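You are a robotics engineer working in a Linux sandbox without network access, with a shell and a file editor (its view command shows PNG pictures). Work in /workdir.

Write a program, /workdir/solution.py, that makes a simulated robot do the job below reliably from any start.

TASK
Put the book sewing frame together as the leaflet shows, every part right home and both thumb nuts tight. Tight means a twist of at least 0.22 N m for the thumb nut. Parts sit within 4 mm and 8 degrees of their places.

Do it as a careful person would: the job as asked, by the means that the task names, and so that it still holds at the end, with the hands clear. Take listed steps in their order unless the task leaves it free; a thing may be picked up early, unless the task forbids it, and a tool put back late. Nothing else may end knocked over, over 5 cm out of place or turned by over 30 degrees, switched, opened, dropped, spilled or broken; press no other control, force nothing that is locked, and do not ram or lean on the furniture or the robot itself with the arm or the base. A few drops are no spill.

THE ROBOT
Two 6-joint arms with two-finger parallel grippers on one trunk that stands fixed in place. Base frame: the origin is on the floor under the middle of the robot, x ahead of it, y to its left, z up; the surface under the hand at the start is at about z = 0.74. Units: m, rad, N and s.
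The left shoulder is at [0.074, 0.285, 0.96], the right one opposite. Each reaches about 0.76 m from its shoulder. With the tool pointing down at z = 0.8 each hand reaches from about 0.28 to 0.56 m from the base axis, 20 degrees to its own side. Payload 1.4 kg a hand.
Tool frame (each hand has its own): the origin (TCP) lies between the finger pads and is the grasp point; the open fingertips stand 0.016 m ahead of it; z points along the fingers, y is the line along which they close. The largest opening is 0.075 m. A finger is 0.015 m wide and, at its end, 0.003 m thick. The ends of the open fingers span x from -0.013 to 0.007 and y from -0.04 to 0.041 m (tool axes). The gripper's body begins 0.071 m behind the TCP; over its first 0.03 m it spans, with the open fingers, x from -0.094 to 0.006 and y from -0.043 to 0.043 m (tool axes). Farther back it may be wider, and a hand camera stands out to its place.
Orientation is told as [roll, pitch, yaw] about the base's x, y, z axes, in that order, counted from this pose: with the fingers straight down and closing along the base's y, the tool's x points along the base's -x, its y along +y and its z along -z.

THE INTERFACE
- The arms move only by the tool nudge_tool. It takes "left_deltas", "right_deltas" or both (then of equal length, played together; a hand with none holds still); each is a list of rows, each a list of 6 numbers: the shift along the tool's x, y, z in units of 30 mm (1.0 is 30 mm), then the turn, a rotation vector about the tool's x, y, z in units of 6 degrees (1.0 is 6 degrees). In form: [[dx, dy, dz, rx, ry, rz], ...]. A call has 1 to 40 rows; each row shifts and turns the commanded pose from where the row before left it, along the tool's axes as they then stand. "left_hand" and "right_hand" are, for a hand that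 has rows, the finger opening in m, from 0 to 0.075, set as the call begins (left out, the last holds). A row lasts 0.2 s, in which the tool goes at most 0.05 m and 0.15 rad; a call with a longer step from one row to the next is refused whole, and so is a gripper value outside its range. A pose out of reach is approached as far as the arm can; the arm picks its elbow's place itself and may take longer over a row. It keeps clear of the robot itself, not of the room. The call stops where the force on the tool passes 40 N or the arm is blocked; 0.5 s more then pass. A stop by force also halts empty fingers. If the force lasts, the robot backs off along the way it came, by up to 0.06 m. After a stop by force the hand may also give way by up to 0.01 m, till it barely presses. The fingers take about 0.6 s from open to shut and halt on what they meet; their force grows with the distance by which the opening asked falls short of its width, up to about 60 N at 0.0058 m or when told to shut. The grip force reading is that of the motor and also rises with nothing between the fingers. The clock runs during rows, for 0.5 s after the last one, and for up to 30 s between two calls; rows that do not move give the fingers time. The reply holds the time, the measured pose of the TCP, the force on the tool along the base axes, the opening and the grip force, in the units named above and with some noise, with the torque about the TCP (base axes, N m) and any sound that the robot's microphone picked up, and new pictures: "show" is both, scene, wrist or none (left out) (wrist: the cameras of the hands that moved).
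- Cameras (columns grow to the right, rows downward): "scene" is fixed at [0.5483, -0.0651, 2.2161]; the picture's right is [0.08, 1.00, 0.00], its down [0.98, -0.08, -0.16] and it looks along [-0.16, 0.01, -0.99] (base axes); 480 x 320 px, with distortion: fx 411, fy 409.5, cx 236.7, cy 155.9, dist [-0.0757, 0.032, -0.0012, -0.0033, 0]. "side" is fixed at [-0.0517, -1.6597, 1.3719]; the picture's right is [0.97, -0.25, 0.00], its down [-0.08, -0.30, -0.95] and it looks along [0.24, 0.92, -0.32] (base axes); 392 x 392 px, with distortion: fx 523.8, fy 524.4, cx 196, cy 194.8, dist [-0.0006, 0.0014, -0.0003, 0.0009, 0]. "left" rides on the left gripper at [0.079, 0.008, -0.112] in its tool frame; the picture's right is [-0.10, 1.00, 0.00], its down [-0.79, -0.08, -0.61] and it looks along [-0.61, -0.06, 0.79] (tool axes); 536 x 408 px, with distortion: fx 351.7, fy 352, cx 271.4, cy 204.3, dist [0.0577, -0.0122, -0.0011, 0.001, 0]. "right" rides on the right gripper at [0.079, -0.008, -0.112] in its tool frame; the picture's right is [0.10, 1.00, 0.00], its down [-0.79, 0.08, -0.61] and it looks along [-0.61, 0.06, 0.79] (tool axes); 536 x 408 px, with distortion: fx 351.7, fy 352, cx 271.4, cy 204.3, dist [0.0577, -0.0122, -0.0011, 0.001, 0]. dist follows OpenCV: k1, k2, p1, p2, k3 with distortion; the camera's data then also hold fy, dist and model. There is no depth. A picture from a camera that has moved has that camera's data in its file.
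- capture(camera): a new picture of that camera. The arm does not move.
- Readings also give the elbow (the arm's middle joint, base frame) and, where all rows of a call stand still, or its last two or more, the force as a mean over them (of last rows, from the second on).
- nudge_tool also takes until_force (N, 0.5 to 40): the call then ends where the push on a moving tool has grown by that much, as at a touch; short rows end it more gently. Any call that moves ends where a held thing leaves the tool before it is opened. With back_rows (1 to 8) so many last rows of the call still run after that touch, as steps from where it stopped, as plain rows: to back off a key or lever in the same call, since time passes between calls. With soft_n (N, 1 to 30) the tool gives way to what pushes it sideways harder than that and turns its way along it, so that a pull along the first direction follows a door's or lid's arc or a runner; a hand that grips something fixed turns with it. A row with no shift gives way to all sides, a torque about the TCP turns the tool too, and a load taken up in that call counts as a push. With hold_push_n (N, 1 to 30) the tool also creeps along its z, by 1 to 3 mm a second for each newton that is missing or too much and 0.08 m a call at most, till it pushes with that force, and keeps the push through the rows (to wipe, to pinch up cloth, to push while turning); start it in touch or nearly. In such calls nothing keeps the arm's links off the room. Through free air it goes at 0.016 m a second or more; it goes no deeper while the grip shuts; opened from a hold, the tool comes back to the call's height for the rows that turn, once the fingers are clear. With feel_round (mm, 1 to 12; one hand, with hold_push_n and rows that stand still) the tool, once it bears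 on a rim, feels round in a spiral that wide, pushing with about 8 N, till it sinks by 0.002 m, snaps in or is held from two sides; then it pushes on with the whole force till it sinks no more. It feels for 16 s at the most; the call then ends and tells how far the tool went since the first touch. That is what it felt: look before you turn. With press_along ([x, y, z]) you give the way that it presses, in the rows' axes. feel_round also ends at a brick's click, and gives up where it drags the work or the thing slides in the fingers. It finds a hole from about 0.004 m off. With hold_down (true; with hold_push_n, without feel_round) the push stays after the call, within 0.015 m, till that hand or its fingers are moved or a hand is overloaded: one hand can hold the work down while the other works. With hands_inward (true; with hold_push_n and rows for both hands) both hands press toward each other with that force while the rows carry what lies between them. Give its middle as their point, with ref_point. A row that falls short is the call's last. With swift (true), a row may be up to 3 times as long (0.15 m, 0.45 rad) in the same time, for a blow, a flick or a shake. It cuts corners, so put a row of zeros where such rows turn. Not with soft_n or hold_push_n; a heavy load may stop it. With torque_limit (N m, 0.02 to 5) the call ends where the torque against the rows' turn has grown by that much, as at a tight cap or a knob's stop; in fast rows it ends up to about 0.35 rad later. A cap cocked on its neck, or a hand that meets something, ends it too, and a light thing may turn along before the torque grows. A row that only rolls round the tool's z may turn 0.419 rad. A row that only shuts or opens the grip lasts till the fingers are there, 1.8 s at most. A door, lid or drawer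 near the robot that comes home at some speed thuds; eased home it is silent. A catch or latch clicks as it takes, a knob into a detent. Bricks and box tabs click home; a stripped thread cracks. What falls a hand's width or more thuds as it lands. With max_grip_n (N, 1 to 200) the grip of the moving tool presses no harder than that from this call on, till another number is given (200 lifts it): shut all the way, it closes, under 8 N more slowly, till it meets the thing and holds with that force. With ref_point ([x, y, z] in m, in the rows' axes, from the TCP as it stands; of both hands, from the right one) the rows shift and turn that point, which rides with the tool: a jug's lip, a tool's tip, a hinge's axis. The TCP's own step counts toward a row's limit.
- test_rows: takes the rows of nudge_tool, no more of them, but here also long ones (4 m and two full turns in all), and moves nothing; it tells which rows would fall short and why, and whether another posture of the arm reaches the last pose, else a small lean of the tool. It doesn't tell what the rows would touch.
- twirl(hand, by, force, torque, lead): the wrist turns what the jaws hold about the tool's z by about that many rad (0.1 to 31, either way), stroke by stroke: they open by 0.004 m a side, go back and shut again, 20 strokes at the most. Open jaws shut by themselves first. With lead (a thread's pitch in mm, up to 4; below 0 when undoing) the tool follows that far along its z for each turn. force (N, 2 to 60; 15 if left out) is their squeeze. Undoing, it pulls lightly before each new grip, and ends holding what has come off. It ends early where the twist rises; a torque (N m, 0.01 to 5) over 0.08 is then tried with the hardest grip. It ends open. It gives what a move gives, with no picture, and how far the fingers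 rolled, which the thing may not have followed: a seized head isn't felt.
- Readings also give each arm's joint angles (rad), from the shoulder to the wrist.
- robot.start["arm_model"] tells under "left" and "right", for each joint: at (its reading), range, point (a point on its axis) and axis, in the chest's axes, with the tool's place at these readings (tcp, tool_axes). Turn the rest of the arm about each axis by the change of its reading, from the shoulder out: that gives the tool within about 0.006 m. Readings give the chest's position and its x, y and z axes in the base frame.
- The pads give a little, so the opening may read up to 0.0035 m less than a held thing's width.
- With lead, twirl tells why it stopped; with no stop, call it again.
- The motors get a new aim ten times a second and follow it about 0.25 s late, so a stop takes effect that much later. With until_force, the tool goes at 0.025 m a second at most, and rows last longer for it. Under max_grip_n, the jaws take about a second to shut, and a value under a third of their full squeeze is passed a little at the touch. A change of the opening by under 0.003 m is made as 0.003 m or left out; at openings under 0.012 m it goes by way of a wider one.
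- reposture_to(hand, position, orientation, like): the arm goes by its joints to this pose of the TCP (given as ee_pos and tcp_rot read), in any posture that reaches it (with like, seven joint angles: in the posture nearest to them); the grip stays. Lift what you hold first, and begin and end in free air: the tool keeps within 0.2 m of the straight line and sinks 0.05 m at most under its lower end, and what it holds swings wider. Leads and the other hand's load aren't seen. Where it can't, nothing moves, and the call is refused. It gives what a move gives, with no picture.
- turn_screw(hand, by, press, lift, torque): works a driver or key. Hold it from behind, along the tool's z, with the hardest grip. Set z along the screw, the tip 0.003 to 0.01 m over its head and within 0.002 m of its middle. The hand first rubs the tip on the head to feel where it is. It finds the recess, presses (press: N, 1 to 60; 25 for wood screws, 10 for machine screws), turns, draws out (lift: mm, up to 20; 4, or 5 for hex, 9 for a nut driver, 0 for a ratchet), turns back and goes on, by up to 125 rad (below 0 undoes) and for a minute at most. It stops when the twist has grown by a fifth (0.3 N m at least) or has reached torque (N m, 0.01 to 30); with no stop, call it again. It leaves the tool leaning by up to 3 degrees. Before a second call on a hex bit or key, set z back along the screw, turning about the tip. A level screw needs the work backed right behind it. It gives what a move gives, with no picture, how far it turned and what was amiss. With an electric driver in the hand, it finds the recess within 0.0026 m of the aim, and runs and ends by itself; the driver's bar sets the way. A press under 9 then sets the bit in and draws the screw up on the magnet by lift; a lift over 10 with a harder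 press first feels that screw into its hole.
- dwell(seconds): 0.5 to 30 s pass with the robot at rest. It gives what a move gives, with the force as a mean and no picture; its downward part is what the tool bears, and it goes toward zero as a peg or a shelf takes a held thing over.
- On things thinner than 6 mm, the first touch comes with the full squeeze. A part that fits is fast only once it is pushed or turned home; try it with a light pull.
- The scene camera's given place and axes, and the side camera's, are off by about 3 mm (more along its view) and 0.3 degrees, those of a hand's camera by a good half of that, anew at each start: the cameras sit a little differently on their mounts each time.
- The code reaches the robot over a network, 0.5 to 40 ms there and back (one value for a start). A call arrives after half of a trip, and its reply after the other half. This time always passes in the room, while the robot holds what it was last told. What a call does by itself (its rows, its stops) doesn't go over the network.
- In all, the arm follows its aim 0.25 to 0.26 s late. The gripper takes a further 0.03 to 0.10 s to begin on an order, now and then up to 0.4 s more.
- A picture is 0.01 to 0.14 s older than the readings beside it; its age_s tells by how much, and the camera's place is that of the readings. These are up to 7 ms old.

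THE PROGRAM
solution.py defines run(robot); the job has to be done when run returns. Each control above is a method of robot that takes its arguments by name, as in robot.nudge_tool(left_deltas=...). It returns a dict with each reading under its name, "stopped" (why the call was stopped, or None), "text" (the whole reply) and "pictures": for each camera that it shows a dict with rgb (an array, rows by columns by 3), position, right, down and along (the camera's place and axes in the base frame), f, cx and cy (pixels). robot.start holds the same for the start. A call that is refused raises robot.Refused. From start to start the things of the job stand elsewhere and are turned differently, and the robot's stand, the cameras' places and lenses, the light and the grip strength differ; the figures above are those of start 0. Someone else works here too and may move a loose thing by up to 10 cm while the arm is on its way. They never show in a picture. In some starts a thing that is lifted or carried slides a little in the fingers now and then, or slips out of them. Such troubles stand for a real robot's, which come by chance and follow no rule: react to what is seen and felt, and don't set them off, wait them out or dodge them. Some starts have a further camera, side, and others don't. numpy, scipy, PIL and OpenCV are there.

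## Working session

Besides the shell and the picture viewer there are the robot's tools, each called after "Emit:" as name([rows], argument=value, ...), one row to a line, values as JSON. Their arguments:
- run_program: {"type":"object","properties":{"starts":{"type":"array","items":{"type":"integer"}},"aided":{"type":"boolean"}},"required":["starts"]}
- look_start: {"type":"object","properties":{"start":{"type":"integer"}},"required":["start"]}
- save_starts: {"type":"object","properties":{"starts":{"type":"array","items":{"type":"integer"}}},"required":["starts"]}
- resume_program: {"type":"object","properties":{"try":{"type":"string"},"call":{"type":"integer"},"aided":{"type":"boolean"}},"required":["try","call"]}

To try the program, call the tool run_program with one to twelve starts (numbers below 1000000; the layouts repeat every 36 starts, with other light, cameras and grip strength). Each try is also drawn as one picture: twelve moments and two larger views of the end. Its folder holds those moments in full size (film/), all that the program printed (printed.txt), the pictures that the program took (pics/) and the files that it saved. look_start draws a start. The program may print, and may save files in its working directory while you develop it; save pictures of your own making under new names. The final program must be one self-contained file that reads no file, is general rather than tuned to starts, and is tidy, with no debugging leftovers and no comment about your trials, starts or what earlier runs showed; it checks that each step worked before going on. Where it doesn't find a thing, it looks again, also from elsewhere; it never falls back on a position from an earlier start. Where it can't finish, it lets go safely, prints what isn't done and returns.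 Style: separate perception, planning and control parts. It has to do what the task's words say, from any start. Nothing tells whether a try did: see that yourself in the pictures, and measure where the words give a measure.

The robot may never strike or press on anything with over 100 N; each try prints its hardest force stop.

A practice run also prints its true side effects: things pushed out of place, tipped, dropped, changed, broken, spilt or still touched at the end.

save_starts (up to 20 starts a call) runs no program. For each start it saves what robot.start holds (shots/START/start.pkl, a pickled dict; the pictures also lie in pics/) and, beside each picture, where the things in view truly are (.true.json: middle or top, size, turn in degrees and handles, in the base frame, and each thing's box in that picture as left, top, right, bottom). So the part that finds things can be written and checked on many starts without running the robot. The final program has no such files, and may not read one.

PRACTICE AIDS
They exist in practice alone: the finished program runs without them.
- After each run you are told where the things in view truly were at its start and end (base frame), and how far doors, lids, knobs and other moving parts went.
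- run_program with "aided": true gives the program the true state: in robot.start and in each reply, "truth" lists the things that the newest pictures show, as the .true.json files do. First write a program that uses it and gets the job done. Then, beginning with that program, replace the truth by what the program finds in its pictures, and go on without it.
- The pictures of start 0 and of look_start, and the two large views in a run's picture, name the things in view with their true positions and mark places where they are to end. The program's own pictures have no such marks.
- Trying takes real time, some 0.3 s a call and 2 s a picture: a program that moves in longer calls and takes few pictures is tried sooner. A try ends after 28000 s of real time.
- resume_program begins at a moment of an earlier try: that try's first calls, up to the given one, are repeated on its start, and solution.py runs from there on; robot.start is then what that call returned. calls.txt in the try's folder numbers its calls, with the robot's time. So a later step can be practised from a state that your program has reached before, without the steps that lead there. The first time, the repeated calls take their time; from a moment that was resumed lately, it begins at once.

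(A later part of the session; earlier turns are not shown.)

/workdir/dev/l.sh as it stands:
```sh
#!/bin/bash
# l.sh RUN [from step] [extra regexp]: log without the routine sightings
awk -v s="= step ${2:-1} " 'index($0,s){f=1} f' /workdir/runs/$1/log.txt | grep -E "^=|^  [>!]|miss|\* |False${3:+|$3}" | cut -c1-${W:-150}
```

```bash
cd /workdir && cat src/p_job.py src/c_parts.py
```

```text
# ======================================================================================================
# The job
# ======================================================================================================

EASY_TRANSFER = {"anchor": 3, "upright": 3, "collar": 2.5, "crossbar": 2.5, "nut": 2, "hanger": 2.6}


class Job:
    def __init__(self, robot):
        world = World()
        arms = {side: Arm(robot, world, side) for side in SIDES}
        self.bench = Bench(world, arms, Eyes(robot, world, arms))
        self.hands = Hands(self.bench)
        self.chance = np.random.default_rng(0)
        self.parts, self.filled, self.tight = {}, [], []
        self.site, self.handle = None, None

    def build(self):
        self.persist(self.survey)
        self.persist(self.lay_out)
        for seat in sorted(SEATS, key=lambda seat: seat != self.handle):
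            self.persist(self.fit, seat)
            if seat == self.handle:
                self.persist(self.draw_bed_near)
            if seat.kind == "nut":
                self.persist(self.tighten, seat)

    def persist(self, action, *arguments, tries=10):
        """Repeats an action, putting right what went wrong in between, till it works."""
        trouble = None
        for arm in self.hands.arms:
            arm.shunned = []
        for _ in range(tries):
            try:
                if trouble:
                    self.recover(trouble)
                return action(*arguments)
            except Setback as setback:
                trouble = setback
        raise trouble

    def recover(self, trouble):
        for arm in self.hands.arms:
            if arm.bound_for is not None and np.isfinite(arm.bound_for).all():
                arm.shunned.append(arm.bound_for)
            arm.bound_for = None
            if arm.held:
                arm.grip(0)
            if arm.held and not arm.spans(arm.hold):
                self.bench.lose(arm.held)
                self.hands.back_off(arm, arm.hold)
            elif arm.held and isinstance(trouble, Awkward):
                self.lay_down(arm)
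        if isinstance(trouble, Missing):
            self.check_on(trouble.thing)
        self.find_missing()

    # --- Finding ---

    def survey(self):
        """Finds the bed and the stands, and lets each arm learn from them how far off its readings are."""
        bench = self.bench
        self.overlook()
        if not all(map(bench.knows, bench.things["bed"] + bench.things["stand"])):
            bench.demand = Bench.FAIR_MATCH
            raise Setback("the bed or a stand is not to be seen")
        for arm in self.hands.arms:
            stand = min(bench.things["stand"], key=lambda stand: norm(middle_of(stand) - arm.kinematics.base))
            for thing, distances in ((bench.bed, [0.37, 0.28]), (stand, [0.33])):
                earlier = []
                for _ in range(6):
                    if distances and self.hands.view(middle_of(thing) + 0.015 * Z, distances[0], earlier, [arm]).get(thing):
                        distances = distances[thing not in bench.unread:]
                if distances:
                    raise Setback(f"the {thing.name} cannot be made out")
        self.find_missing()

    def overlook(self):
        for arm in self.hands.arms:
            self.hands.park(arm)
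        return self.bench.overlook()

    def check_on(self, thing):
        """Looks again, from elsewhere, for a thing that did not show, and gives it up for lost if it still does not."""
        seen = self.hands.view(middle_of(thing) + 0.01 * Z, 0.2 + 0.7 * thing.shape.radius, [])
        if not seen.get(thing):
            carried = thing.parent in self.bench.things["stand"] + [self.bench.bed] and not seen.get(thing.parent)
            self.bench.lose(thing.parent if carried else thing)

    def find_missing(self):
        earlier = []
        for place in self.places_to_search() if self.bench.missing() else ():
            if not self.bench.missing():
                break
            self.hands.view(np.array([*place[:2], self.bench.floor(place) + 0.01]), 0.27, earlier)
        self.bench.demand = Bench.FAIR_MATCH if self.bench.missing() else Bench.CLEAR_MATCH
        if self.bench.missing():
            raise Setback(f"a {self.bench.missing()[0]} cannot be found")

    def places_to_search(self):
        """Where lost things were last, then where the scene camera shows something, then all over the table."""
        bench = self.bench
        for thing in itertools.chain(*bench.things.values()):
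            for _ in range(3):
                if not bench.knows(thing) and thing.local[2, 3] > 0 and thing.name not in FURNITURE:
                    yield middle_of(thing)
        if not bench.missing():
            return
        for place in self.overlook():
            if all(norm(middle_of(thing) - place) > 0.04 for thing in bench.world.things):
                yield place
        for y, x in itertools.product((0.1, 0.3, 0.52, -0.1, -0.3, -0.52), (0.3, 0.47, 0.64)):
            yield np.array([x, y, bench.level])

    # --- Laying out ---

    def lay_out(self):
        """Chooses a part for each seat, a site for the bed, and the anchor by which to draw it there. Moves loose
        parts out of the bed's way, and to where they can be taken once the frame stands."""
        bench, bed = self.bench, self.bench.bed.pose()
        for step in STEPS:
            seats = sorted(step, key=lambda seat: (bed @ seat_on_bed(seat))[1, 3])
            self.parts.update(zip(seats, sorted(bench.things[step[0].kind], key=lambda part: middle_of(part)[1])))
        self.site = site = plan_bed(bench, self.parts)
        taken = [(bench.bed.shape, placed) for placed in slide(bed, site, 7)] if norm((bed - site)[:3, 3]) > 0.02 else []
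        bar, small = STEPS[3][0], sorted(STEPS[4] + STEPS[5], key=lambda seat: middle_of(self.parts[seat])[1])
        bar_move = self.plan_move(bar, site, taken, [self.parts[seat] for seat in small])
        room_for_bar = [(KINDS["crossbar"].shape, bar_move.goal)] if bar_move else []
        for seat in small:
            self.persist(self.move_aside, seat, site, taken + room_for_bar, tries=6)
        if bar_move:
            self.persist(self.move_aside, bar, site, taken, bar_move.goal, tries=6)
        self.handle = min(STEPS[0], key=lambda seat: self.plan_fit(seat).cost + abs(seat.x) / 40)

    def plan_move(self, seat, bed, taken, movable=(), first_choice=None):
        """A transfer that brings a seat's part to a better place, or None if it lies well enough."""
        bench, part = self.bench, self.parts[seat]
        used = [self.parts[other] for other in SEATS[:SEATS.index(seat) + 1] if other in self.filled or other.kind != seat.kind]
        future = bodies_of(bench, [part, bench.bed, *used, *movable]) + frame_bodies(bed, seat)
        future += [(BED_BULK, bed)] if len(taken) > 1 else []

        def onward(placed):
            return Pickings(bench, part.name, placed, future).transfer(goals_of(bed, seat), seat.depth * MM).cost

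        def trouble(placed):
            return onward(placed) + 0.4 * sum(gaps([(part.shape, placed)], t.shape, t.pose()[None])[0] < 0.015 for t in movable)

        in_the_way = taken and gaps(taken, part.shape, part.pose()[None])[0] < 0.008
        staying = np.inf if in_the_way else min(onward(part.pose()), 100)
        if staying < EASY_TRANSFER[part.name]:
            return None
        move = plan_shift(bench, part, bodies_of(bench, [part, *movable]), taken, trouble, self.chance, first_choice)
        return move if move.arm and min(onward(move.goal), 99) < staying - 0.4 else None

    def move_aside(self, seat, bed, taken, first_choice=None):
        for _ in range(2):
            move = self.plan_move(seat, bed, taken, first_choice=first_choice)
            if move is None:
                return
            self.hands.pick(self.parts[seat], move)
            self.hands.put_down(move.arm, move.goal)

    def lay_down(self, arm):
        """Lays what a hand holds on a free spot of the table."""
        part = arm.held
        spots = free_spots(self.bench, part.name, bodies_of(self.bench, (part,)), self.chance)[:200]
        goals = (spots[:, None] @ KINDS[part.name].symmetries).reshape(-1, 4, 4)
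        planner = self.hands.planner(arm, arm.hold.opening)
        cost, _, goal = plan_placing(planner, inverse(part.local)[None], np.zeros(1), goals, 0.02)
        if np.isinf(cost):
            raise Setback(f"there is no place to lay the {part.name} down")
        self.hands.put_down(arm, goal)

    def draw_bed_near(self):
        bench, bed, anchor, target = self.bench, self.bench.bed, self.parts[self.handle], self.site
        for _ in range(4):
            if norm((bed.pose() - target)[:3, 3]) < 0.02:
                return
            others = bodies_of(bench, (bed, anchor))
            pickings = Pickings(bench, "anchor", anchor.pose(), others + [(bed.shape, bed.pose())])
            for stage in slide(bed.pose(), target, 4)[:0:-1]:
                move = pickings.transfer((stage @ anchor.local)[None], bodies=others + [(bed.shape, stage)])
                if move.arm:
                    self.hands.drag(anchor, move, stage)
                    break
            else:
                return

    # --- Putting together ---

    def base_of(self, seat):
        """The thing that takes a seat's part, and the seat's pose in its frame."""
        if seat.base == "bed":
            return self.bench.bed, seat_on_bed(seat)
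        under = next(other for other in SEATS if other.kind == seat.base and other.x in (seat.x, 0))
        base = self.parts[under]
        ways = seat_on_bed(under) @ KINDS[seat.base].symmetries
        return base, inverse(min(ways, key=lambda way: norm(twist_between(self.bench.bed.pose() @ way, base.pose())))) @ seat_on_bed(seat)

    def plan_fit(self, seat):
        bench, part = self.bench, self.parts[seat]
        goals = goals_of(bench.bed.pose(), seat)
        return Pickings(bench, seat.kind, part.pose(), bodies_of(bench, (part,))).transfer(goals, seat.depth * MM)

    def fit(self, seat):
        part = self.parts[seat]
        arm = next((arm for arm in self.hands.arms if arm.held is part), None)
        if arm is None:
            if self.plan_fit(seat).cost > EASY_TRANSFER[seat.kind] + 1:
                self.move_aside(seat, self.bench.bed.pose(), [])
            transfer = self.plan_fit(seat)
            arm = transfer.arm
            if arm is None:
                raise Setback(f"the {seat.kind} cannot be taken where it lies")
            self.hands.pick(part, transfer)
        self.hands.insert(arm, *self.base_of(seat), seat.depth * MM)
        self.filled.append(seat)
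        for upright in self.bench.things["upright"] if seat.kind == "crossbar" else ():
            self.bench.world.hand_over(upright, part)

    def tighten(self, seat):
        nut, (upright, _) = self.parts[seat], self.base_of(seat)
        cost, *stroke = plan_strokes(self.bench, apply(upright.pose(), NUT_TIGHT * Z), bodies_of(self.bench, (nut,)))
        if np.isinf(cost):
            raise Setback("a thumb nut cannot be turned where it is")
        self.hands.screw(nut, upright, *stroke)
        self.tight.append(seat)

    def withdraw(self):
        """Lays down whatever a hand still holds, and takes both hands clear of the work."""
        for arm in self.hands.arms:
            for action in [self.lay_down] * 2 + [self.hands.park] * 3:
                with contextlib.suppress(Setback):
                    if arm.held or action == self.hands.park:
                        action(arm)

    def undone(self):
        loose = [f"a {seat.kind} is not fitted" for seat in SEATS if seat not in self.filled]
        return loose + ["a thumb nut is not tight"] * (len(POSTS) - len(self.tight))


def run(robot):
    job = Job(robot)
    try:
        job.build()
    except Setback as setback:
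        print(f"Not finished, because {setback}:", "; ".join(dict.fromkeys(job.undone())))
    finally:
        job.withdraw()
# ------------------------------------------------------------------------------------------------------
# The kit. Each part's frame lies at the middle of its lower end, z up as it sits in the finished frame.
# ------------------------------------------------------------------------------------------------------

POSTS = (-132, 132)
TAPES = (-81, -27, 27, 81)
SLOT_LINE = -40


def bed_shape(holes=True):
    shape = Shape(WOOD, 6).box((0, 0, 13), (320, 150, 26), sole=SHADED)
    for x in POSTS + TAPES if holes else ():
        shape.square_hole((x, SLOT_LINE, 26), *((17, 17) if x in POSTS else (29.4, 5.2)))
    return shape


def stand_shape(outer=0):
    """A stand in one of its two mirrored forms, or without holes while that is not known."""
    shape = Shape(WALNUT, 5).box((0, 0, 14), (180, 125, 28))
    if outer:
        shape.square_hole((61.5 * outer, 37.5, 28), 17, 17)
        for x in (0, -60.5 * outer):
            shape.square_hole((x, 37.5, 28), 15.6, 5).square_hole((x, -37.5, 28), 29.4, 5.2)
    return shape


def anchor_shape():
    shape = Shape(BRASS, 2).box((0, 0, 17), (28, 4, 34), bevel=0.5, crease=0)
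    return shape.window(20.9, 17.7, 9.6, 4, BRASS)


def upright_shape():
    shape = Shape(WOOD, 4).box((0, 0, 9), (16, 16, 18), bevel=0.3, crease=FAINT)
    shape.cylinder(27, 18, 30).ring(21, 36).cylinder(21, 32, 114, ends=()).ring(21, 110).cylinder(27, 116, 128)
    return shape.cylinder(7.4, 128, 180, kind=THREAD, bevel=0.7, ends=(1,))


def collar_shape():
    shape = Shape(TEAL, 2.5).cylinder(30, 0, 20, bevel=1.2)
    return shape.round_hole((0, 0, 20), 8.7).round_hole((0, 0, 0), 8.7, -Z)


def crossbar_shape():
    shape = Shape(WOOD, 5).box((0, 0, 8), (304, 28, 16))
    for z, face in ((16, Z), (0, -Z)):
        for x in POSTS:
            shape.round_hole((x, 0, z), 9.6, face)
        for x in TAPES:
            shape.square_hole((x, 0, z), 15.2, 4.8, face)
    return shape


def nut_shape():
    return Shape(RED, 2.5).prism(37.4, 18, 8).round_hole((0, 0, 18), 8.7).round_hole((0, 0, 0), 8.7, -Z)


def hanger_shape():
    shape = Shape(BLACK, 2).box((0, 0, 21.15), (14, 3.5, 41.7), kind=ANY, bevel=0.4, crease=FAINT)
    return shape.window(8.7, 9, 8.5, 3.5, ANY).cylinder(19.7, 42, 56, bevel=2)


def symmetries(count, height=None):
    """Turns about z, and the same upside down for a part of the given height whose ends are alike."""
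    turns = pose(axes=rot_z(2 * math.pi * np.arange(count) / count))
    return turns if height is None else np.concatenate([turns, turns @ pose(height * MM * Z, rot_x(math.pi))])


# A grip closes along one of its lines on one of its holds, where the pads can bear on a stretch of the part's z axis.
# turns: how often a thing looks the same in a full turn. rests: the tilts about x (and spins about z), in degrees, at
# which it lies still. A part is fitted with its first grip; the others only serve to get it out of an awkward place.
Grip = namedtuple("Grip", "lines width opening holds stretch")
Kind = namedtuple("Kind", "count shape turns symmetries rests grips")
STANDING, LYING = (0, 0), (90, 0)
ALL_ROUND = rot_z(np.arange(12) * 15 * DEG) @ X
ASKEW = unit(list(itertools.product([1], (-0.2, 0.2), (-0.9, -0.5, 0.5, 0.9))))
KINDS = {
    "bed": Kind(1, bed_shape(holes=False), 2, symmetries(2), [STANDING], []),
    "stand": Kind(2, stand_shape(), 2, symmetries(2), [STANDING], []),
    "crossbar": Kind(1, crossbar_shape(), 2, symmetries(2, 16), [STANDING],
                     [Grip([Y], 0.028, 0.042, [(x, 0, 8) for x in (0, -20, 20, -40, 40)], (0, 16))]),
    "upright": Kind(2, upright_shape(), 4, symmetries(4), [LYING, (90, 30), (90, 60), STANDING],
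                    [Grip(ALL_ROUND, 0.027, 0.041, [(0, 0, 121)], (115, 128))]),
    "collar": Kind(2, collar_shape(), 16, symmetries(16, 20), [STANDING, LYING],
                   [Grip(ALL_ROUND, 0.03, 0.044, [(0, 0, 10)], (0, 20))]),
    "nut": Kind(2, nut_shape(), 8, symmetries(16, 18), [STANDING, LYING], [Grip(ALL_ROUND, 0.036, 0.05, [(0, 0, 9)], (0, 18))]),
    "anchor": Kind(4, anchor_shape(), 2, symmetries(2), [LYING, STANDING],
                   [Grip([X], 0.028, 0.037, [(0, 0, 28), (0, 0, 19)], (0, 34)), Grip([Z], 0.034, 0.046, [(0, 0, 17)], None)]),
    "hanger": Kind(4, hanger_shape(), 2, symmetries(2), [(79, 0), STANDING, (180, 0)],
                   [Grip(ALL_ROUND, 0.02, 0.032, [(0, 0, 50)], (42, 56)),
                    Grip(ASKEW, 0.022, 0.034, [(0, 0, 49)], None),
                    Grip(unit([Z + 0.1 * Y, Z - 0.1 * Y]), 0.056, 0.067, [(0, 0, 28)], None)]),
}

# A seat's place along the slot line and above the bed's underside, how far the part slides to get there, and the
# kind of thing that takes it. The steps stand in the leaflet's order.
Seat = namedtuple("Seat", "kind x level depth base")
STEPS = [[Seat("anchor", x, 14, 12, "bed") for x in (27, 81, -27, -81)],
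         [Seat("upright", x, 8, 18, "bed") for x in POSTS],
         [Seat("collar", x, 136, 52, "upright") for x in POSTS[::-1]],
         [Seat("crossbar", 0, 156, 32, "bed")],
         [Seat("nut", x, 179, 9, "upright") for x in POSTS],
         [Seat("hanger", x, 130, 42, "crossbar") for x in TAPES[::-1]]]
SEATS = [seat for step in STEPS for seat in step]

# A tight nut's height on its upright, the angle from the start of the thread to there, and the torque to tighten it
# with: the 0.22 N m of the task and a margin for how roughly the arm feels it.
NUT_TIGHT, NUT_TURNS, NUT_TORQUE = 0.164, 6 * 2 * math.pi, 0.35
NUT_GRIP = KINDS["nut"].grips[0]


def seat_on_bed(seat):
    return pose(np.array([seat.x, SLOT_LINE, seat.level]) * MM)


def stand_load(outer):
    """What a stand carries at the start, and where. Its two forms mirror each other."""
    places = (("collar", 61.5, -35.6, 28), ("upright", 61.5, 37.5, 10), ("anchor", 0, -37.5, 16),
              ("anchor", -60.5, -37.5, 16))
    return [(kind, pose(np.array([outer * x, y, z]) * MM)) for kind, x, y, z in places]


# One finger in tool axes, y counted outward from its pad: two convex pieces and the outline that the camera sees.
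FINGER_END = np.array([[6.5, 0, 16], [6.5, 2.8, 16], [-7.5, 0, 14], [-7.5, 2.8, 14]]) * MM
FINGER_KNEE = np.array([[6.5, 0, -12], [6.5, 7.5, -12], [-29, 0, -12], [-29, 7.5, -12]]) * MM
FINGER_ROOT = np.array([[6.7, 0, -56], [6.7, 25, -56], [-72, 0, -56], [-72, 25, -56]]) * MM
FINGER_OUTLINE = np.array([[[6.2, 2.65, 15.5], [6.3, 7.45, -11.9]], [[6.3, 7.45, -11.9], [6.6, 21.2, -45.8]],
                           [[5.0, 0.2, 16.05], [-7.5, -0.25, 13.85]], [[-7.5, -0.25, 13.85], [-45.2, 1.65, -30.7]],
                           [[5.7, 1.55, 15.75], [5.5, 1.3, 15.85]]]) * MM
WIDEST = 0.075


def hand_balls(opening):
    """Balls (x, y, z, radius) in tool axes that stand for a hand with its camera, in groups of 14."""
    rings = [FINGER_END + t * (FINGER_KNEE - FINGER_END) for t in (0, 0.2, 0.45, 0.7)]
    rings += [FINGER_KNEE + t * (FINGER_ROOT - FINGER_KNEE) for t in (0, 0.25, 0.5, 0.75, 1)]
    rings[-1] = rings[-1] - np.outer([0, 0, 1, 1], 0.016 * X)
    finger = np.vstack([np.linspace(ring[k], ring[k + 2], 7) for ring in rings for k in (0, 1)])
    radii = 0.1 * np.maximum(-finger[:, 2] - 0.012, 0)
    finger = np.column_stack([finger + np.outer(opening / 2 - radii * (finger[:, 1] > 0), Y), radii])
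    body = [[x, y, -0.08, 0.021] for x in np.linspace(-0.08, -0.008, 4) for y in np.linspace(-0.024, 0.024, 7)]
    camera = [[x, 0, -0.124, 0.016] for x in np.linspace(-0.01, 0.07, 9)] + [[0.086, y, -0.121, 0.022] for y in (-0.008, 0.008)]
    motors = [[-0.044, 0, z, 0.04] for z in (-0.115, -0.145, -0.175)]
    return np.vstack([finger, finger * [1, -1, 1, 1], body, camera, motors]).reshape(-1, 14, 4)


def arm_balls(kinematics, q):
    """14 balls in base axes that stand for an arm from its shoulder to its wrist."""
    places, axes = kinematics.frames(q)
    knee = places[2] + axes[2] @ [-0.06, 0, 0.03]
    centres = [places[1] + t * (places[2] - places[1]) for t in np.linspace(0.2, 1, 5)]
    centres += [knee + t * (places[3] - knee) for t in np.linspace(0, 1, 8)]
    centres = np.stack(centres + [places[4] + axes[3] @ [-0.06, 0, 0]], -2)
    return np.concatenate([centres, np.full(centres.shape[:-1] + (1,), 0.048)], -1)


def placed_balls(tool, balls):
    centres = apply(tool, balls.reshape(-1, 4)[:, :3]).reshape(tool.shape[:-2] + balls.shape[:-1] + (3,))
    return np.concatenate([centres, np.broadcast_to(balls[..., 3:], centres.shape[:-1] + (1,))], -1)
```

```bash
cd /workdir && cat src/d_vision.py src/f_eyes.py; sed -n 1,215p src/g_bench.py
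```

```text
# ======================================================================================================
# Perception
# ======================================================================================================

Match = namedtuple("Match", "twist information share count score")


def sample(image, pixels):
    flat = np.ascontiguousarray(pixels.reshape(-1, pixels.shape[-2], 2), np.float32)
    values = cv2.remap(image, flat, None, cv2.INTER_LINEAR, borderMode=cv2.BORDER_REPLICATE)
    return values.reshape(pixels.shape[:-1] + image.shape[2:])


class Picture:
    """One picture with its lens. Points are given in the camera's axes."""

    def __init__(self, camera, data):
        self.camera = camera
        self.rgb = np.asarray(data["rgb"], np.float32)
        self.size = np.array(self.rgb.shape[1::-1])
        self.focal = np.array([data["f"], data.get("fy", data["f"])], float)
        self.centre = np.array([data["cx"], data["cy"]], float)
        self.distortion = np.array(data.get("dist", np.zeros(5)), float)
        self.covered = np.zeros(self.rgb.shape[:2], np.uint8)
        self.placed = False
        self._logs = {}

    def logs(self, blur):
        if blur not in self._logs:
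            self._logs[blur] = np.log(cv2.GaussianBlur(self.rgb, (0, 0), blur) + 6)
        return self._logs[blur]

    def project(self, points):
        depth = np.maximum(points[..., 2], 1e-3)
        x, y = points[..., 0] / depth, points[..., 1] / depth
        k1, k2, p1, p2, k3 = self.distortion
        r = np.minimum(x * x + y * y, 1.6)
        gain = 1 + r * (k1 + r * (k2 + r * k3)) + 2 * np.clip(p1 * y + p2 * x, -0.05, 0.05)
        return np.stack([x * gain + p2 * r, y * gain + p1 * r], -1) * self.focal + self.centre

    def rays(self, pixels):
        lens = np.array([[self.focal[0], 0, self.centre[0]], [0, self.focal[1], self.centre[1]], [0, 0, 1]])
        flat = cv2.undistortPoints(np.array(pixels, float).reshape(-1, 1, 2), lens, self.distortion)[:, 0]
        return np.column_stack([flat, np.ones(len(flat))])

    def shows(self, points, border=3):
        """Which points fall inside the picture and are not behind the camera's own hand."""
        pixels = self.project(points)
        inside = (points[..., 2] > 0.03) & ((pixels > border) & (pixels < self.size - 1 - border)).all(-1)
        column, row = np.round(pixels[inside]).astype(int).T
        inside[inside] = self.covered[row, column] == 0
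        return inside


class EdgeFit:
    """Finds the pose near a guess at which a shape's edges lie on those of a picture."""

    EDGE_NOISE = 0.3
    INDEPENDENT_SAMPLES = 25

    def __init__(self, picture, visible_edges, guess, covariance):
        self.picture, self.visible_edges, self.guess = picture, visible_edges, guess
        self.covariance = covariance + np.diag([1e-10] * 3 + [1e-8] * 3)
        self.prior = np.linalg.inv(self.covariance)

    def promise(self):
        """A quick measure of how well the guess may turn out."""
        edges = self.visible_edges(self.guess)
        return self._starts(edges)[0][0] * len(edges.points) ** 0.5 if len(edges.points) else 0

    def best(self, least=14):
        edges = self.visible_edges(self.guess)
        if len(edges.points) < least:
            return None
        matches = [self._refine(twist, reach, least) for _, twist, reach in self._starts(edges)]
        return max(filter(None, matches), key=lambda match: match.score, default=None)

    def _drawn(self, edges, twist):
        """The pixels of the edges, their outward normals, and the pixels' change with the twist."""
        placed = self.guess @ from_twist(twist)
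        step, points = 1e-5, edges.points
        moves = [edges.tangents, edges.outward, X, Y, Z] + [np.cross(axis, points) for axis in (X, Y, Z)]
        pixels = self.picture.project(apply(placed, np.array([points] + [points + step * m for m in moves])))
        change = (pixels[1:] - pixels[0]) / step
        normals = unit(change[0][:, ::-1] * [1, -1])
        normals *= np.where((normals * change[1]).sum(1) < 0, -1, 1)[:, None]
        return pixels[0], normals, change[2:].transpose(1, 2, 0)

    def _contrast(self, kinds, pixels, normals, blur):
        """From -1 to 1, how much the picture looks like each edge at these pixels."""
        logs, reach = self.picture.logs(blur), normals * (0.7 + blur)
        fall = sample(logs, pixels - reach) - sample(logs, pixels + reach)
        plain = 0.7 * np.tanh((norm(fall) - 0.08 * (kinds == FAINT)) / 0.4)
        return np.where(kinds >= ANY, plain, np.tanh((fall * CONTRASTS[kinds]).sum(-1) / 0.25))

    def _starts(self, edges):
        """A few distinct twists that look promising, drawn from the prior, each with a score and a search range."""
        pixels, normals, change = self._drawn(edges, np.zeros(6))
        root = np.linalg.cholesky(self.covariance)
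        spread = math.sqrt(((change @ root) ** 2).sum((1, 2)).mean())
        if spread < 1.2:
            return [(self._contrast(edges.kinds, pixels[None], normals, 1).mean(), np.zeros(6), 3)]
        some = slice(None, None, len(pixels) // 160 + 1)
        pixels, normals, change, kinds = pixels[some], normals[some], change[some], edges.kinds[some]
        blur = 1 if spread < 5 else 2 if spread < 14 else 4
        draws = np.random.default_rng(0).normal(size=(int(min(4000, 150 * spread)), 6)) * 1.3
        draws[0] = 0
        twists = draws @ root.T
        moved = pixels + np.tensordot(twists, change, (1, 2))
        scores = self._contrast(kinds, moved, normals, blur).mean(1) - 0.002 * (draws ** 2).sum(1)
        starts, floor = [], scores.max() - 0.4 * abs(scores.max())
        while len(starts) < 5 and scores.max() >= floor:
            k = scores.argmax()
            starts.append((scores[k], twists[k], 2 + 2 * blur))
            scores[norm(moved - moved[k]).mean(1) < 1 + 1.5 * blur] = -np.inf
        return starts

    def _offsets(self, kinds, pixels, normals, reach):
        """How far outward the picture's edge lies from each sample, and how sure that is."""
        steps = np.arange(-reach - 1.5, reach + 1.51, 0.5)
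        line = pixels + steps[:, None, None] * normals
        along = normals[:, ::-1] * [1, -1]
        profile = sum(sample(self.picture.rgb, line + k * along) for k in (-1, 0, 1)) / 3
        profile -= 0.7 * profile.mean(-1, keepdims=True) * (kinds == WOOD)[:, None]
        slope = norm(gaussian_filter1d(profile, 1.4, axis=0, order=1, mode="nearest")) * 2
        peak = (slope >= np.roll(slope, 1, 0)) & (slope > np.roll(slope, -1, 0)) & (abs(steps) <= reach)[:, None]
        sure = np.clip(self._contrast(kinds, line, normals, 0.7) * 2 - 0.2, 0, 1) * np.clip(slope / 3 - 0.5, 0, 1)
        appeal = peak * sure * np.sqrt(slope) * np.exp(-(steps[:, None] / reach) ** 2)
        k, n = appeal[1:-1].argmax(0) + 1, np.arange(len(pixels))
        before, at, after = slope[k - 1, n], slope[k, n], slope[k + 1, n]
        fine = np.clip(0.25 * (before - after) / np.minimum(before - 2 * at + after, -1e-6), -0.5, 0.5)
        return steps[k] + fine, (sure * peak)[k, n]

    def _refine(self, twist, reach, least):
        for turn, reach in enumerate([reach, reach, max(3, reach // 2), 3, 2.5, 2.5]):
            if turn % 2 == 0:
                edges = self.visible_edges(self.guess @ from_twist(twist))
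                if len(edges.points) < least:
                    return None
            pixels, normals, change = self._drawn(edges, twist)
            rows = (change * normals[:, :, None]).sum(1)
            offsets, sure = self._offsets(edges.kinds, pixels, normals, reach)
            trust = min(1.0, self.INDEPENDENT_SAMPLES / max(sure.sum(), 1)) / self.EDGE_NOISE ** 2
            vague = np.hypot(1, VAGUENESS[edges.kinds] * norm(rows[:, :3]))
            for scale in (reach / 2, reach / 3, reach / 4):
                weights = trust * sure / (vague + (offsets / scale) ** 2 / vague) ** 2
                information = rows.T @ (weights[:, None] * rows)
                step = np.linalg.solve(information + self.prior, rows.T @ (weights * offsets) - self.prior @ twist)
                twist, offsets = twist + step, offsets - rows @ step
        due = np.where(edges.kinds == FAINT, 0.3, 1)
        hits = sure * np.exp(-(offsets / (0.85 * vague)) ** 4)
        score = hits.sum() - 0.3 * due.sum() - 0.3 * twist @ self.prior @ twist
        return Match(twist, information, hits @ due / due.sum(), len(sure), score)


# ------------------------------------------------------------------------------------------------------
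# Following known things in pictures
# ------------------------------------------------------------------------------------------------------


def camera_pose(data):
    left, _, right = np.linalg.svd(np.array([data["right"], data["down"], data["along"]], float).T)
    return pose(data["position"], left @ right)


def subset(edges, keep):
    return Edges(*(column[keep] for column in edges))


class Eyes:
    def __init__(self, robot, world, arms):
        self.robot, self.world, self.arms = robot, world, arms
        self.cameras = {}
        for name, data in robot.start["pictures"].items():
            camera = self.cameras[name] = Node(world, name)
            if name in arms:
                mount = inverse(read_tool(robot.start, name)) @ camera_pose(data)
                world.put(camera, arms[name].hand, mount, spread(1.8, 0.2))
                self.check_mount(self.picture(name, data))
            else:
                world.put(camera, None, camera_pose(data), spread((3, 3, 6), 0.3))

    def take(self, name):
        return self.picture(name, self.robot.capture(camera=name)["pictures"][name])

    def picture(self, name, data):
        picture = Picture(self.cameras[name], data)
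        if name in self.arms:
            pieces = [np.array([[0.007, y, z] for y in (-0.08, 0.08) for z in (-0.065, -0.1)])]
            for rings, sign in itertools.product(((FINGER_END, FINGER_KNEE), (FINGER_KNEE, FINGER_ROOT)), (1, -1)):
                piece = np.vstack(rings + (() if rings[0] is FINGER_END else (FINGER_ROOT - 0.012 * Z,)))
                pieces.append((piece + Y * self.arms[name].opening / 2) * [1, sign, 1])
            for piece in pieces:
                pixels = picture.project(apply(inverse(picture.camera.local), piece))
                cv2.fillConvexPoly(picture.covered, cv2.convexHull(np.round(pixels).astype(np.int32)), 1)
            picture.covered = cv2.dilate(picture.covered, np.ones((5, 5), np.uint8))
        return picture

    def check_mount(self, picture):
        """Corrects a hand camera's mount by the outline of the fingers."""
        arm, camera = self.arms[picture.camera.name], picture.camera
        points = np.vstack([np.linspace(a, b, 12)[2:-2] for a, b in FINGER_OUTLINE]) + Y * arm.opening / 2
        tangents = np.repeat(unit(FINGER_OUTLINE[:, 1] - FINGER_OUTLINE[:, 0]), 8, axis=0)
        points, tangents = (np.vstack([half, half * [1, -1, 1]]) for half in (points, tangents))
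        edges = Edges(points, tangents, np.cross(tangents, X), np.full(len(points), ANY))
        match = EdgeFit(picture, lambda _: edges, inverse(camera.local), self.world.doubt(arm.hand, camera)).best()
        if match and match.share > 0.4:
            self.world.absorb(arm.hand, camera, match)

    def unhidden(self, picture, points, ignore=()):
        """Which points, in base axes, the picture should show."""
        lens = picture.camera.pose()
        eye = lens[:3, 3]
        seen = picture.shows(apply(inverse(lens), points))
        if not seen.any():
            return seen
        lines, depth = unit(points - eye), norm(points - eye)
        for other in self.world.things:
            if other in ignore:
                continue
            placed = other.pose()
            middle = apply(placed, other.shape.middle) - eye
            if (norm(np.cross(lines[seen], middle)) < other.shape.radius).any():
                back = inverse(placed)
                seen &= ~other.shape.hides(apply(back, eye), apply(back, points - 0.004 * lines), 0.7 * MM)
        for name, arm in self.arms.items():
            if name != picture.camera.name:
                balls = arm.balls()
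                along = np.clip(lines @ (balls[:, :3] - eye).T, 0, depth[:, None])
                apart = norm(eye + along[..., None] * lines[:, None] - balls[:, :3])
                seen &= (apart > balls[:, 3] + 0.006).all(1)
        return seen

    def fit(self, picture, thing, doubt=None):
        """Sets up the fit of a thing to a picture, starting from where it is believed to be."""
        lens, shape, guess = picture.camera.pose(), thing.shape, thing.pose()
        doubt = self.world.doubt(thing, picture.camera) if doubt is None else doubt

        def visible_edges(seen_as):
            eye = inverse(seen_as)[:3, 3]
            edges = shape.edges(eye)
            edges = subset(edges, picture.shows(apply(seen_as, edges.points)))
            edges = subset(edges, ~shape.hides(eye, edges.points + 0.001 * edges.outward, -0.15 * MM))
            edges = subset(edges, self.unhidden(picture, apply(guess, edges.points), (thing,)))
            beyond = eye + 30 * (edges.points + 0.001 * edges.outward - eye)
            kinds = edges.kinds.copy()
            for other in self.world.things if shape.kind == WOOD else ():
                if other.shape.kind in (WOOD, WALNUT):
                    back = np.eye(4) if other is thing else inverse(other.pose()) @ guess
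                    kinds[other.shape.hides(apply(back, eye), apply(back, beyond), 0) & (kinds == WOOD)] = FAINT
            return edges._replace(kinds=kinds)

        return EdgeFit(picture, visible_edges, inverse(lens) @ guess, doubt)


# ------------------------------------------------------------------------------------------------------
# Finding things on the table
# ------------------------------------------------------------------------------------------------------

TABLE_LEVEL = 0.74
FURNITURE = ("bed", "stand")
HALF_TURN = pose(axes=rot_z(math.pi))
LEAFLET, LEAFLET_LEAN = Shape(ANY, 1000).box((0, 0, 160), (4, 420, 330)), pose(axes=rot_y(35 * DEG))

# What makes wood and red things stand out from the table in log(red, green, blue), even in a coarse picture.
HUES = {WOOD: (2, -1, 0), WALNUT: (1, -1, 0), RED: (1.2, -1, 0)}

# Each material's log(red / green) and log(blue / green) from close by, and how much they vary.
TINTS = {WOOD: ((0.29, -0.38), (0.14, 0.2)), WALNUT: ((0.33, -0.23), (0.15, 0.16)), BRASS: ((0.3, -1.0), (0.25, 0.55)),
         TEAL: ((-0.37, 0.05), (0.2, 0.14)), RED: ((0.85, -0.12), (0.38, 0.2)), BLACK: ((0.02, 0), (0.17, 0.17))}

# How far a part may be off in its seat, in its own axes, and may shift in the fingers at a touch, in the tool's.
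SEATED_PLAY = {"anchor": spread((0.5, 0.5, 0.1), (2, 0.3, 1.5)), "upright": spread((0.4, 0.4, 0.1), (0.2, 0.2, 1)),
               "collar": spread((0.3, 0.3, 0.1), 0), "crossbar": spread((0.5, 0.5, 0.1), (0.2, 0.1, 0.2)),
               "nut": spread((0.3, 0.3, 0.1), (1, 1, 15)), "hanger": spread((0.5, 0.5, 0.1), (0.5, 0.5, 2))}
SWAY = {"upright": spread(0, (1, 1, 0.5)), "crossbar": spread((1.5, 0, 0), (1, 0, 0.5))}
IN_HAND_PLAY = spread((0.3, 0.05, 0.3), (0.1, 1.5, 0.1))


def resting(kind, tilt, spin=0):
    """A thing's pose as it lies on the plane z = 0."""
    axes = rot_x(tilt * DEG) @ rot_z(spin * DEG)
    return pose(-(KINDS[kind].shape.surface @ axes[2]).min() * Z, axes)


def level_frame(thing):
    """The base's axes at a thing's middle, in the thing's own frame."""
    return pose(thing.shape.middle, thing.pose()[:3, :3].T)


def middle_of(thing):
    return apply(thing.pose(), thing.shape.middle)


def sight_range(shape):
    return 0.38 + 2 * shape.radius


def hull(pixels):
    return cv2.convexHull(np.asarray(pixels, np.float32).reshape(-1, 2))[:, 0]


def centroid(polygon):
    moments = cv2.moments(polygon)
    return np.array([moments["m10"], moments["m01"]]) / moments["m00"] if moments["m00"] > 1 else polygon.mean(0)


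def overlap(a, b):
    shared = cv2.intersectConvexConvex(a, b)[0]
    return shared / max(cv2.contourArea(a) + cv2.contourArea(b) - shared, 1e-6)


def on_level(picture, pixels, level):
    lens = picture.camera.pose()
    rays = picture.rays(pixels) @ lens[:3, :3].T
    return lens[:3, 3] + rays * ((level - lens[2, 3]) / np.minimum(rays[:, 2:], -0.05))


def silhouette(picture, seen):
    """The outline of points in the camera's axes, cut off at the picture's border."""
    return hull(np.clip(picture.project(seen), 0, picture.size - 1))


class Bench:
    """The things on the table, as far as the pictures have shown them."""

    # The share of a thing's edges that has to be found in a picture: at first, and at the least.
    CLEAR_MATCH, FAIR_MATCH = 0.67, 0.55

    def __init__(self, world, arms, eyes):
        self.world, self.arms, self.eyes = world, arms, eyes
        self.things = {kind: [Node(world, kind, spec.shape) for _ in range(spec.count)] for kind, spec in KINDS.items()}
        self.bed = self.things["bed"][0]
        self.level, self.outline, self.leaflet = TABLE_LEVEL, None, None
        self.unread = self.things["bed"] + self.things["stand"]
        self.demand = self.CLEAR_MATCH

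    def knows(self, thing):
        return thing in self.world.things

    def lose(self, thing):
        if self.knows(thing):
            self.world.hand_over(thing, None)
            self.world.things.remove(thing)

    def take_up(self, part, arm, grip):
        """Notes that a part is in a hand, whose fingers have centred it between them."""
        self.world.hand_over(part, arm.hand)
        arm.held, arm.hold, tool = part, grip, inverse(part.local)
        self.world.loosen(part, spread((0.6, 3, 0.6), 0 if grip.stretch else 8), tool)
        self.world.loosen(part, spread(0, (2.5, 2.5, 2.5 if part.pose()[2, 2] > 0.9 else 10)), pose(tool[:3, 3]))
        points = (np.outer(grip.stretch, Z) if grip.stretch else np.array(grip.holds)) * MM
        if len(grip.lines) == 1:
            points = np.vstack([points, points[0] + 0.02 * np.cross(Z, grip.lines[0])])
        rows = np.hstack([np.tile(tool[:3, 1], (len(points), 1)), np.cross(points, tool[:3, 1])])
        self.world.constrain(part, arm.hand, rows, -apply(part.local, points)[:, 1], 0.25 * MM)

    def missing(self):
        """The kinds of which something has yet to be found."""
        waiting = [kind for kind, _ in stand_load(1)] if self.unread else []
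        return [kind for kind, things in self.things.items() if kind not in waiting and not all(map(self.knows, things))]

    def inset(self, points):
        """How far points lie inside the table's outline."""
        inward = unit(np.roll(self.outline, -1, 0) - self.outline) @ [[0, 1], [-1, 0]]
        return (points[..., :2] @ inward.T - (self.outline * inward).sum(1)).min(-1)

    def floor(self, point):
        """The level of what lies under a point."""
        for thing in filter(self.knows, self.things["bed"] + self.things["stand"]):
            top = thing.shape.solids[0].half
            if (abs(apply(inverse(thing.pose()), point)) < top)[:2].all():
                return self.level + 2 * top[2]
        return self.level

    def overlook(self):
        """Finds the table and the large things with the scene camera. Returns places where something else lies."""
        picture = self.eyes.take("scene")
        if self.outline is None:
            self._find_table(picture)
        for kind in ("bed", "stand", "crossbar"):
            for thing in self._discover(picture, kind, np.inf):
                self.world.loosen(thing, spread((3, 3, 0), (0, 0, 1.2)))
        return [place for _, place in self._blobs(picture, "nut")]

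    def look(self, arm):
        """Takes a picture with a hand camera. Tells for each thing whether it was found; None if out of view."""
        picture = self.eyes.take(arm.side)
        eye = picture.camera.pose()[:3, 3]
        near = [thing for thing in self.world.things if norm(middle_of(thing) - eye) < sight_range(thing.shape)]
        seen = {thing: self._follow(picture, thing) for thing in sorted(near, key=lambda thing: -thing.shape.radius)}
        for thing in filter(seen.get, self.unread[:]):
            (self._read_bed if thing is self.bed else self._read_stand)(picture, thing)
        for kind in self.missing():
            seen.update((thing, True) for thing in self._discover(picture, kind, sight_range(KINDS[kind].shape)))
        return seen

    def _follow(self, picture, thing):
        """Corrects the world by a thing's edges, with a wider search where they do not fit. Tells whether it was found."""
        match = self.eyes.fit(picture, thing).best()
        if match is None:
            return None
        if match.share < 0.75:
            kept = self.world.covariance.copy()
            self._unsettle(thing)
            self.world.loosen(picture.camera.parent, spread(1.5, 0.4) * (not picture.placed))
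            wider = self.eyes.fit(picture, thing).best(least=25)
            if wider and wider.share > max(self.FAIR_MATCH, match.share + 0.1) and wider.score > match.score + 8:
                match = wider
            else:
                self.world.covariance = kept
        if match.share > 0.5:
            self.world.absorb(thing, picture.camera, match)
            picture.placed |= match.count > 60 and thing.parent is not picture.camera.parent
        return bool(match.share > 0.5)

    def _unsettle(self, thing):
        """Allows that a thing has slid on the table or in the fingers, or that it has swayed in its seat."""
        if thing.parent is None:
            self.world.loosen(thing, spread((6, 6, 0), (0, 0, min(10, 0.4 / thing.shape.radius))), level_frame(thing))
        elif thing.parent.shape is None:
            self.world.loosen(thing, spread((5, 0.3, 8), (0.5, 10, 0.5)), inverse(thing.local))
        else:
            self.world.loosen(thing, SEATED_PLAY[thing.name])
            self.sway((thing, thing.parent), 1.2)

    def sway(self, things, degrees):
        """Allows that the uprights or the crossbar among these things have tipped about the tenons."""
        for thing in things:
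            if thing.name in SWAY and thing.parent and thing.parent.shape:
                up, level = thing.pose()[2, :3], thing.pose()[2, 3]
                self.world.loosen(thing, SWAY[thing.name] * degrees ** 2, pose((self.level + 0.02 - level) * up))

    def _find_table(self, picture):
        """Finds the outline of the green table top and the leaflet that stands on it."""
        green = picture.logs(1) @ np.float32([-0.7, 1, -0.3])
        green = cv2.morphologyEx((green > 0.5 * np.percentile(green, 88)).astype(np.uint8), cv2.MORPH_OPEN, np.ones((3, 3)))
        contours = cv2.findContours(green, cv2.RETR_EXTERNAL, cv2.CHAIN_APPROX_SIMPLE)[0]
        self.outline = hull(on_level(picture, max(contours, key=cv2.contourArea), self.level)[:, :2]).astype(float)
        blue = cv2.dilate(picture.logs(1)[..., 2], np.ones((3, 3)))
        paper = (1 - green) * np.clip((blue - np.median(blue[green > 0])) / 0.4, 0, 1)
        looks = cv2.GaussianBlur(np.dstack([paper, green]).astype(np.float32), (0, 0), 1.5)
        face = [(0.7 * z, y, z) for y in np.linspace(-0.195, 0.195, 7) for z in (0.012, 0.07, 0.14, 0.22)]
        around = [(-0.012, y, 0) for y in np.linspace(-0.2, 0.2, 7)] + [(0.004, y, 0) for y in (-0.24, -0.225, 0.225, 0.24)]
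        chance, back = np.random.default_rng(0), inverse(picture.camera.pose())
        best, scope = np.array([[0.7, 0, 0]]), np.array([0.3, 0.5, 0.9])
        for count in (20000, 200, 100, 50):
            tries = (best + scope * chance.uniform(-1, 1, (count, len(best), 3))).reshape(-1, 3)
            poses = pose(tries * [1, 1, 0] + self.level * Z, rot_z(tries[:, 2]))
            values = sample(looks, picture.project(apply(back @ poses, np.array(face + around))))
            scores = values[:, :len(face), 0].mean(1) + values[:, len(face):, 1].mean(1)
            order = np.argsort(-scores * (self.inset(apply(poses, 0.1 * X)) > 0))
            best, scope, self.leaflet = tries[order[:30]], scope / 6, poses[order[0]]

    def _read_bed(self, picture, bed):
        """Finds out along which side of the bed its slots are."""
        plain, bed.shape, scores = bed.shape, bed_shape(), []
        for _ in range(2):
            match = self.eyes.fit(picture, bed).best()
            scores.append(match.score if match else 0)
            self.world.relabel(bed, HALF_TURN)
        if scores[1] > scores[0]:
            self.world.relabel(bed, HALF_TURN)
        if abs(scores[0] - scores[1]) > 20:
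            self.unread.remove(bed)
        else:
            bed.shape = plain

    def _read_stand(self, picture, stand):
        """Finds out which way round a stand is, and so where its parts are."""
```

```bash
cd /workdir && for s in 0 6 22 25; do echo "## $s"; awk '/^= step/{if(l)print l" m"m; l=$3" "$5" "$6" "$7; m=0; next} /^   miss/{m++} END{print l" m"m}' runs/031_start$s/log.txt | awk '$1>2' | tr '\n' ';'; echo; done; dev/l.sh 031_start25 19 | head -50
```

```text
## 0
3 anchor@27 c38 t94 m0;4 c65 t129 real m0;5 anchor@81 c65 t129 m0;6 anchor@-27 c91 t157 m0;7 anchor@-81 c116 t190 m0;8 upright@-132 c139 t217 m0;9 upright@132 c176 t262 m0;10 collar@132 c213 t314 m0;11 collar@-132 c243 t359 m0;12 crossbar@0 c275 t400 m0;13 nut@-132 c307 t446 m0;14 nut@-132 c334 t490 m0;15 nut@132 c514 t803 m4;16 nut@132 c582 t880 m0;17 hanger@81 c698 t1129 m14;18 hanger@27 c849 t1274 m2;19 hanger@-27 c897 t1341 m0;
## 6
3 anchor@-27 c151 t266 m1;4 c184 t301 real m0;5 anchor@27 c215 t331 m0;6 anchor@81 c242 t368 m0;7 anchor@-81 c268 t396 m0;8 upright@-132 c294 t431 m1;9 upright@132 c333 t477 m2;10 collar@132 c378 t540 m0;11 collar@-132 c409 t586 m0;12 crossbar@0 c437 t628 m1;13 nut@-132 c474 t675 m0;14 nut@-132 c504 t710 m0;15 nut@132 c604 t931 m1;16 nut@132 c640 t978 m0;17 hanger@81 c769 t1236 m0;18 hanger@27 c800 t1282 m4;19 hanger@-27 c901 t1403 m2;20 hanger@-81 c948 t1471 m60;
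## 22
3 anchor@-27 c103 t193 m1;4 c138 t231 real m0;5 anchor@27 c138 t231 m0;6 anchor@81 c168 t270 m0;7 anchor@-81 c194 t298 m0;8 upright@-132 c220 t332 m1;9 upright@132 c263 t383 m0;10 collar@132 c381 t577 m0;11 collar@-132 c421 t633 m0;12 crossbar@0 c449 t673 m0;13 nut@-132 c478 t708 m25;
## 25
3 anchor@27 c134 t270 m0;4 c164 t307 real m0;5 anchor@81 c188 t330 m2;6 anchor@-27 c233 t382 m3;7 anchor@-81 c284 t441 m1;8 upright@-132 c313 t480 m1;9 upright@132 c357 t535 m0;10 collar@132 c392 t587 m0;11 collar@-132 c422 t630 m0;12 crossbar@0 c449 t670 m0;13 nut@-132 c478 t705 m0;14 nut@-132 c503 t736 m0;15 nut@132 c599 t961 m2;16 nut@132 c643 t1011 m0;17 hanger@81 c738 t1240 m2;18 hanger@27 c784 t1297 m1;19 hanger@-27 c825 t1356 m60;
= step 19 fit hanger@-27 c825 t1356 real 1516
  > pick c825 p211 hanger[ 202 -271  747] right w0.02 cost 1.8 endtilt 1.17
    p214r* hanger True 0.90/70 [-0.   0.2 -1.5] [  1.3  -0.3 -16.8] err [ 0.5 -0.9 -0.6] tilt 80/79 yaw 47/51.0
  > insert c838 p214 right crossbar[393 -38 904] [ 27   0 -26]
    p215r* hanger True 0.83/71 [ 0.   0.4 -0.1] [ 0.4  0.1 -0.4] err [ 3.2 -2.3  0.8] tilt 1/1 yaw 92/114.0
    p216r* hanger True 0.82/71 [ 0.  0. -0.] [0.1 0.1 0. ] err [ 2.5 -2.4  1.2] tilt 1/2 yaw 92/114.0
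   miss [ 0.2 -0.1 -0. ]
    p217r* hanger True 0.80/71 [ 0.   0.1 -0.1] [-0.   0.1 -0. ] err [ 2.7 -1.7  0.6] tilt 0/2 yaw 92/113.0
   miss [-1.2 -0.7  0. ]
    p218r* hanger True 0.81/71 [ 0.  -0.1  0. ] [-0.1  0.  -0.1] err [ 2.1 -1.7  1.2] tilt 0/1 yaw 92/113.0
  > call_onlooker c859 p218
    p219l* hanger True 0.64>0.64/52 [ 0.  -1.9  0.4] [-2.6 -0.2  1. ] err [ 2.5 -2.1  0.4] tilt 2/2 yaw 93/113.0
    p220r* hanger True 0.80/69 [ 0.   0.2 -0.1] [ 0.   0.  -0.1] err [ 2.3 -2.   0.5] tilt 2/2 yaw 93/113.0
   miss [ 0.9  0.1 -0.3]
    p221l* hanger True 0.76/48 [-0.4  4.   0.6] [ 2.4  0.1 -2.3] err [-0.5 -2.5  0.4] tilt 1/2 yaw 89/112.0
    p222r* hanger True 0.80/69 [-0.  -0.5 -0.1] [-0.1  0.1  0.1] err [-0.4 -2.7  0.2] tilt 1/2 yaw 89/112.0
   miss [-0.3  0.4  0. ]
    p223l* hanger True 0.69>0.69/46 [-0.4 -0.1  0.9] [-0.3  0.  -1.3] err [-0.2 -2.6  1.5] tilt 0/1 yaw 91/115.0
    p224r* hanger True 0.76/69 [ 0.  -0.5 -0.2] [-0.   0.   0.1] err [-0.2 -2.8  0.4] tilt 1/1 yaw 91/115.0
   miss [ 1.9  0.  -1.3]
    p225l* hanger True 0.93/46 [-0.7  0.9 -0.1] [-0.6 -0.1 -1.4] err [ 0.2 -3.1  0.5] tilt 0/1 yaw 90/115.0
    p226r* hanger True 0.78/68 [ 0.1 -0.5 -0. ] [-0.  -0.   0.1] err [-0.  -3.   0.8] tilt 1/1 yaw 90/115.0
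   miss [-1.5  0.8 -1.4]
    p227l* hanger True 0.80/46 [-0.3  0.2  0.4] [ 0.1  0.  -0.9] err [ 0.2 -3.5  1.3] tilt 1/1 yaw 90/116.0
    p228r* hanger True 0.77/68 [ 0.1 -0.5 -0.2] [-0.   0.   0.1] err [ 0.1 -3.6  1.1] tilt 1/1 yaw 90/116.0
   miss [-0.5 -0.9 -0.1]
    p229l* hanger True 0.70>0.70/48 [-0.5  0.5  0.9] [ 0.3  0.1 -0.8] err [-0.2 -3.8  0.7] tilt 2/1 yaw 92/118.0
    p230r* hanger True 0.82/68 [ 0.1 -0.5 -0.1] [-0.1 -0.   0.1] err [-0.1 -4.2  0.6] tilt 2/1 yaw 92/118.0
   miss [ 0.7  1.  -0.3]
    p231l* hanger True 0.80/44 [-0.3 -0.   0.8] [ 0.2  0.  -0.9] err [ 1.  -3.7  1. ] tilt 2/1 yaw 91/119.0
    p232r* hanger True 0.76/68 [ 0.1 -0.3  0.4] [-0.1  0.   0. ] err [ 0.1 -4.1  0.2] tilt 3/1 yaw 91/119.0
   miss [ 1.  -0.8  0.5]
    p233l* hanger True 0.56>0.60/51 [-0.8  4.8  0.5] [0.6 0.2 1.2] err [ 1.4 -3.8  1.7] tilt 2/3 yaw 93/120.0
    p234r* hanger True 0.87/68 [ 0.1 -0.6 -0.6] [0. 0. 0.] err [ 1.5 -4.6  0.9] tilt 2/3 yaw 93/120.0
   miss [-1.5 -0.2  1. ]
    p235l* hanger False 0.49>0.58/46 [-0.3  1.2  8.6] [-0.9 -0.1 -0.6] err [ 0.9 -3.5  0.8] tilt 1/2 yaw 94/121.0
    p236r* hanger True 0.85/68 [ 0.2 -1.2 -0.1] [-0.9 -0.1  0. ] err [ 2.4 -3.7  1.1] tilt 2/2 yaw 94/121.0
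   miss [ 0.3  1.7 -0.3]
    p237l* hanger True 0.55>0.62/45 [-0.2  5.7  0.5] [-0.2 -0.2  1.2] err [ 3.9 -3.6  2.1] tilt 3/3 yaw 92/120.0
    p238r* hanger True 0.84/68 [ 0.1  0.  -0.6] [-0.  -0.1 -0. ] err [ 3.9 -3.8  1.5] tilt 3/3 yaw 93/120.0
   miss [-0.8  0.6  2.1]
    p239l* hanger True 0.52>0.52/53 [ 0.5 -2.   0.9] [-1.8 -0.3  0.5] err [ 4.2 -2.9  2.1] tilt 3/2 yaw 95/121.0
    p240r hanger False 0.50/17 [0.1 0.2 0.2] [ 0.  -0.   0.1] err [ 2.2 -4.2  0.5] tilt 0/0 yaw 93/92.0
    p240r* hanger True 0.77/69 [ 0.  -0.2 -0.7] [ 0.  0. -0.] err [ 4.2 -3.9  1.5] tilt 3/2 yaw 95/121.0
   miss [1.2 0.7 1.3]
    p241l* hanger True 0.59>0.59/52 [0.  0.3 1.4] [1.5 0.2 0.2] err [ 4.4 -3.5  2.4] tilt 2/2 yaw 94/120.0
    p242r* hanger True 0.85/68 [ 0.  -0.1 -0.8] [ 0.  -0.  -0.1] err [ 4.4 -4.7  1.7] tilt 2/2 yaw 94/120.0
   miss [-0.2 -0.4 -3.3]
    p243l hanger False 0.44/23 [-0.2  0.6  0.2] [-0.1 -0.   0.1] err [ 2.7 -5.   0.4] tilt 1/0 yaw 93/92.0
    p243l* hanger True 0.86/49 [-0.4  3.4  1.2] [ 0.8  0.1 -0.8] err [ 1.  -4.6  2.2] tilt 3/3 yaw 89/116.0
```

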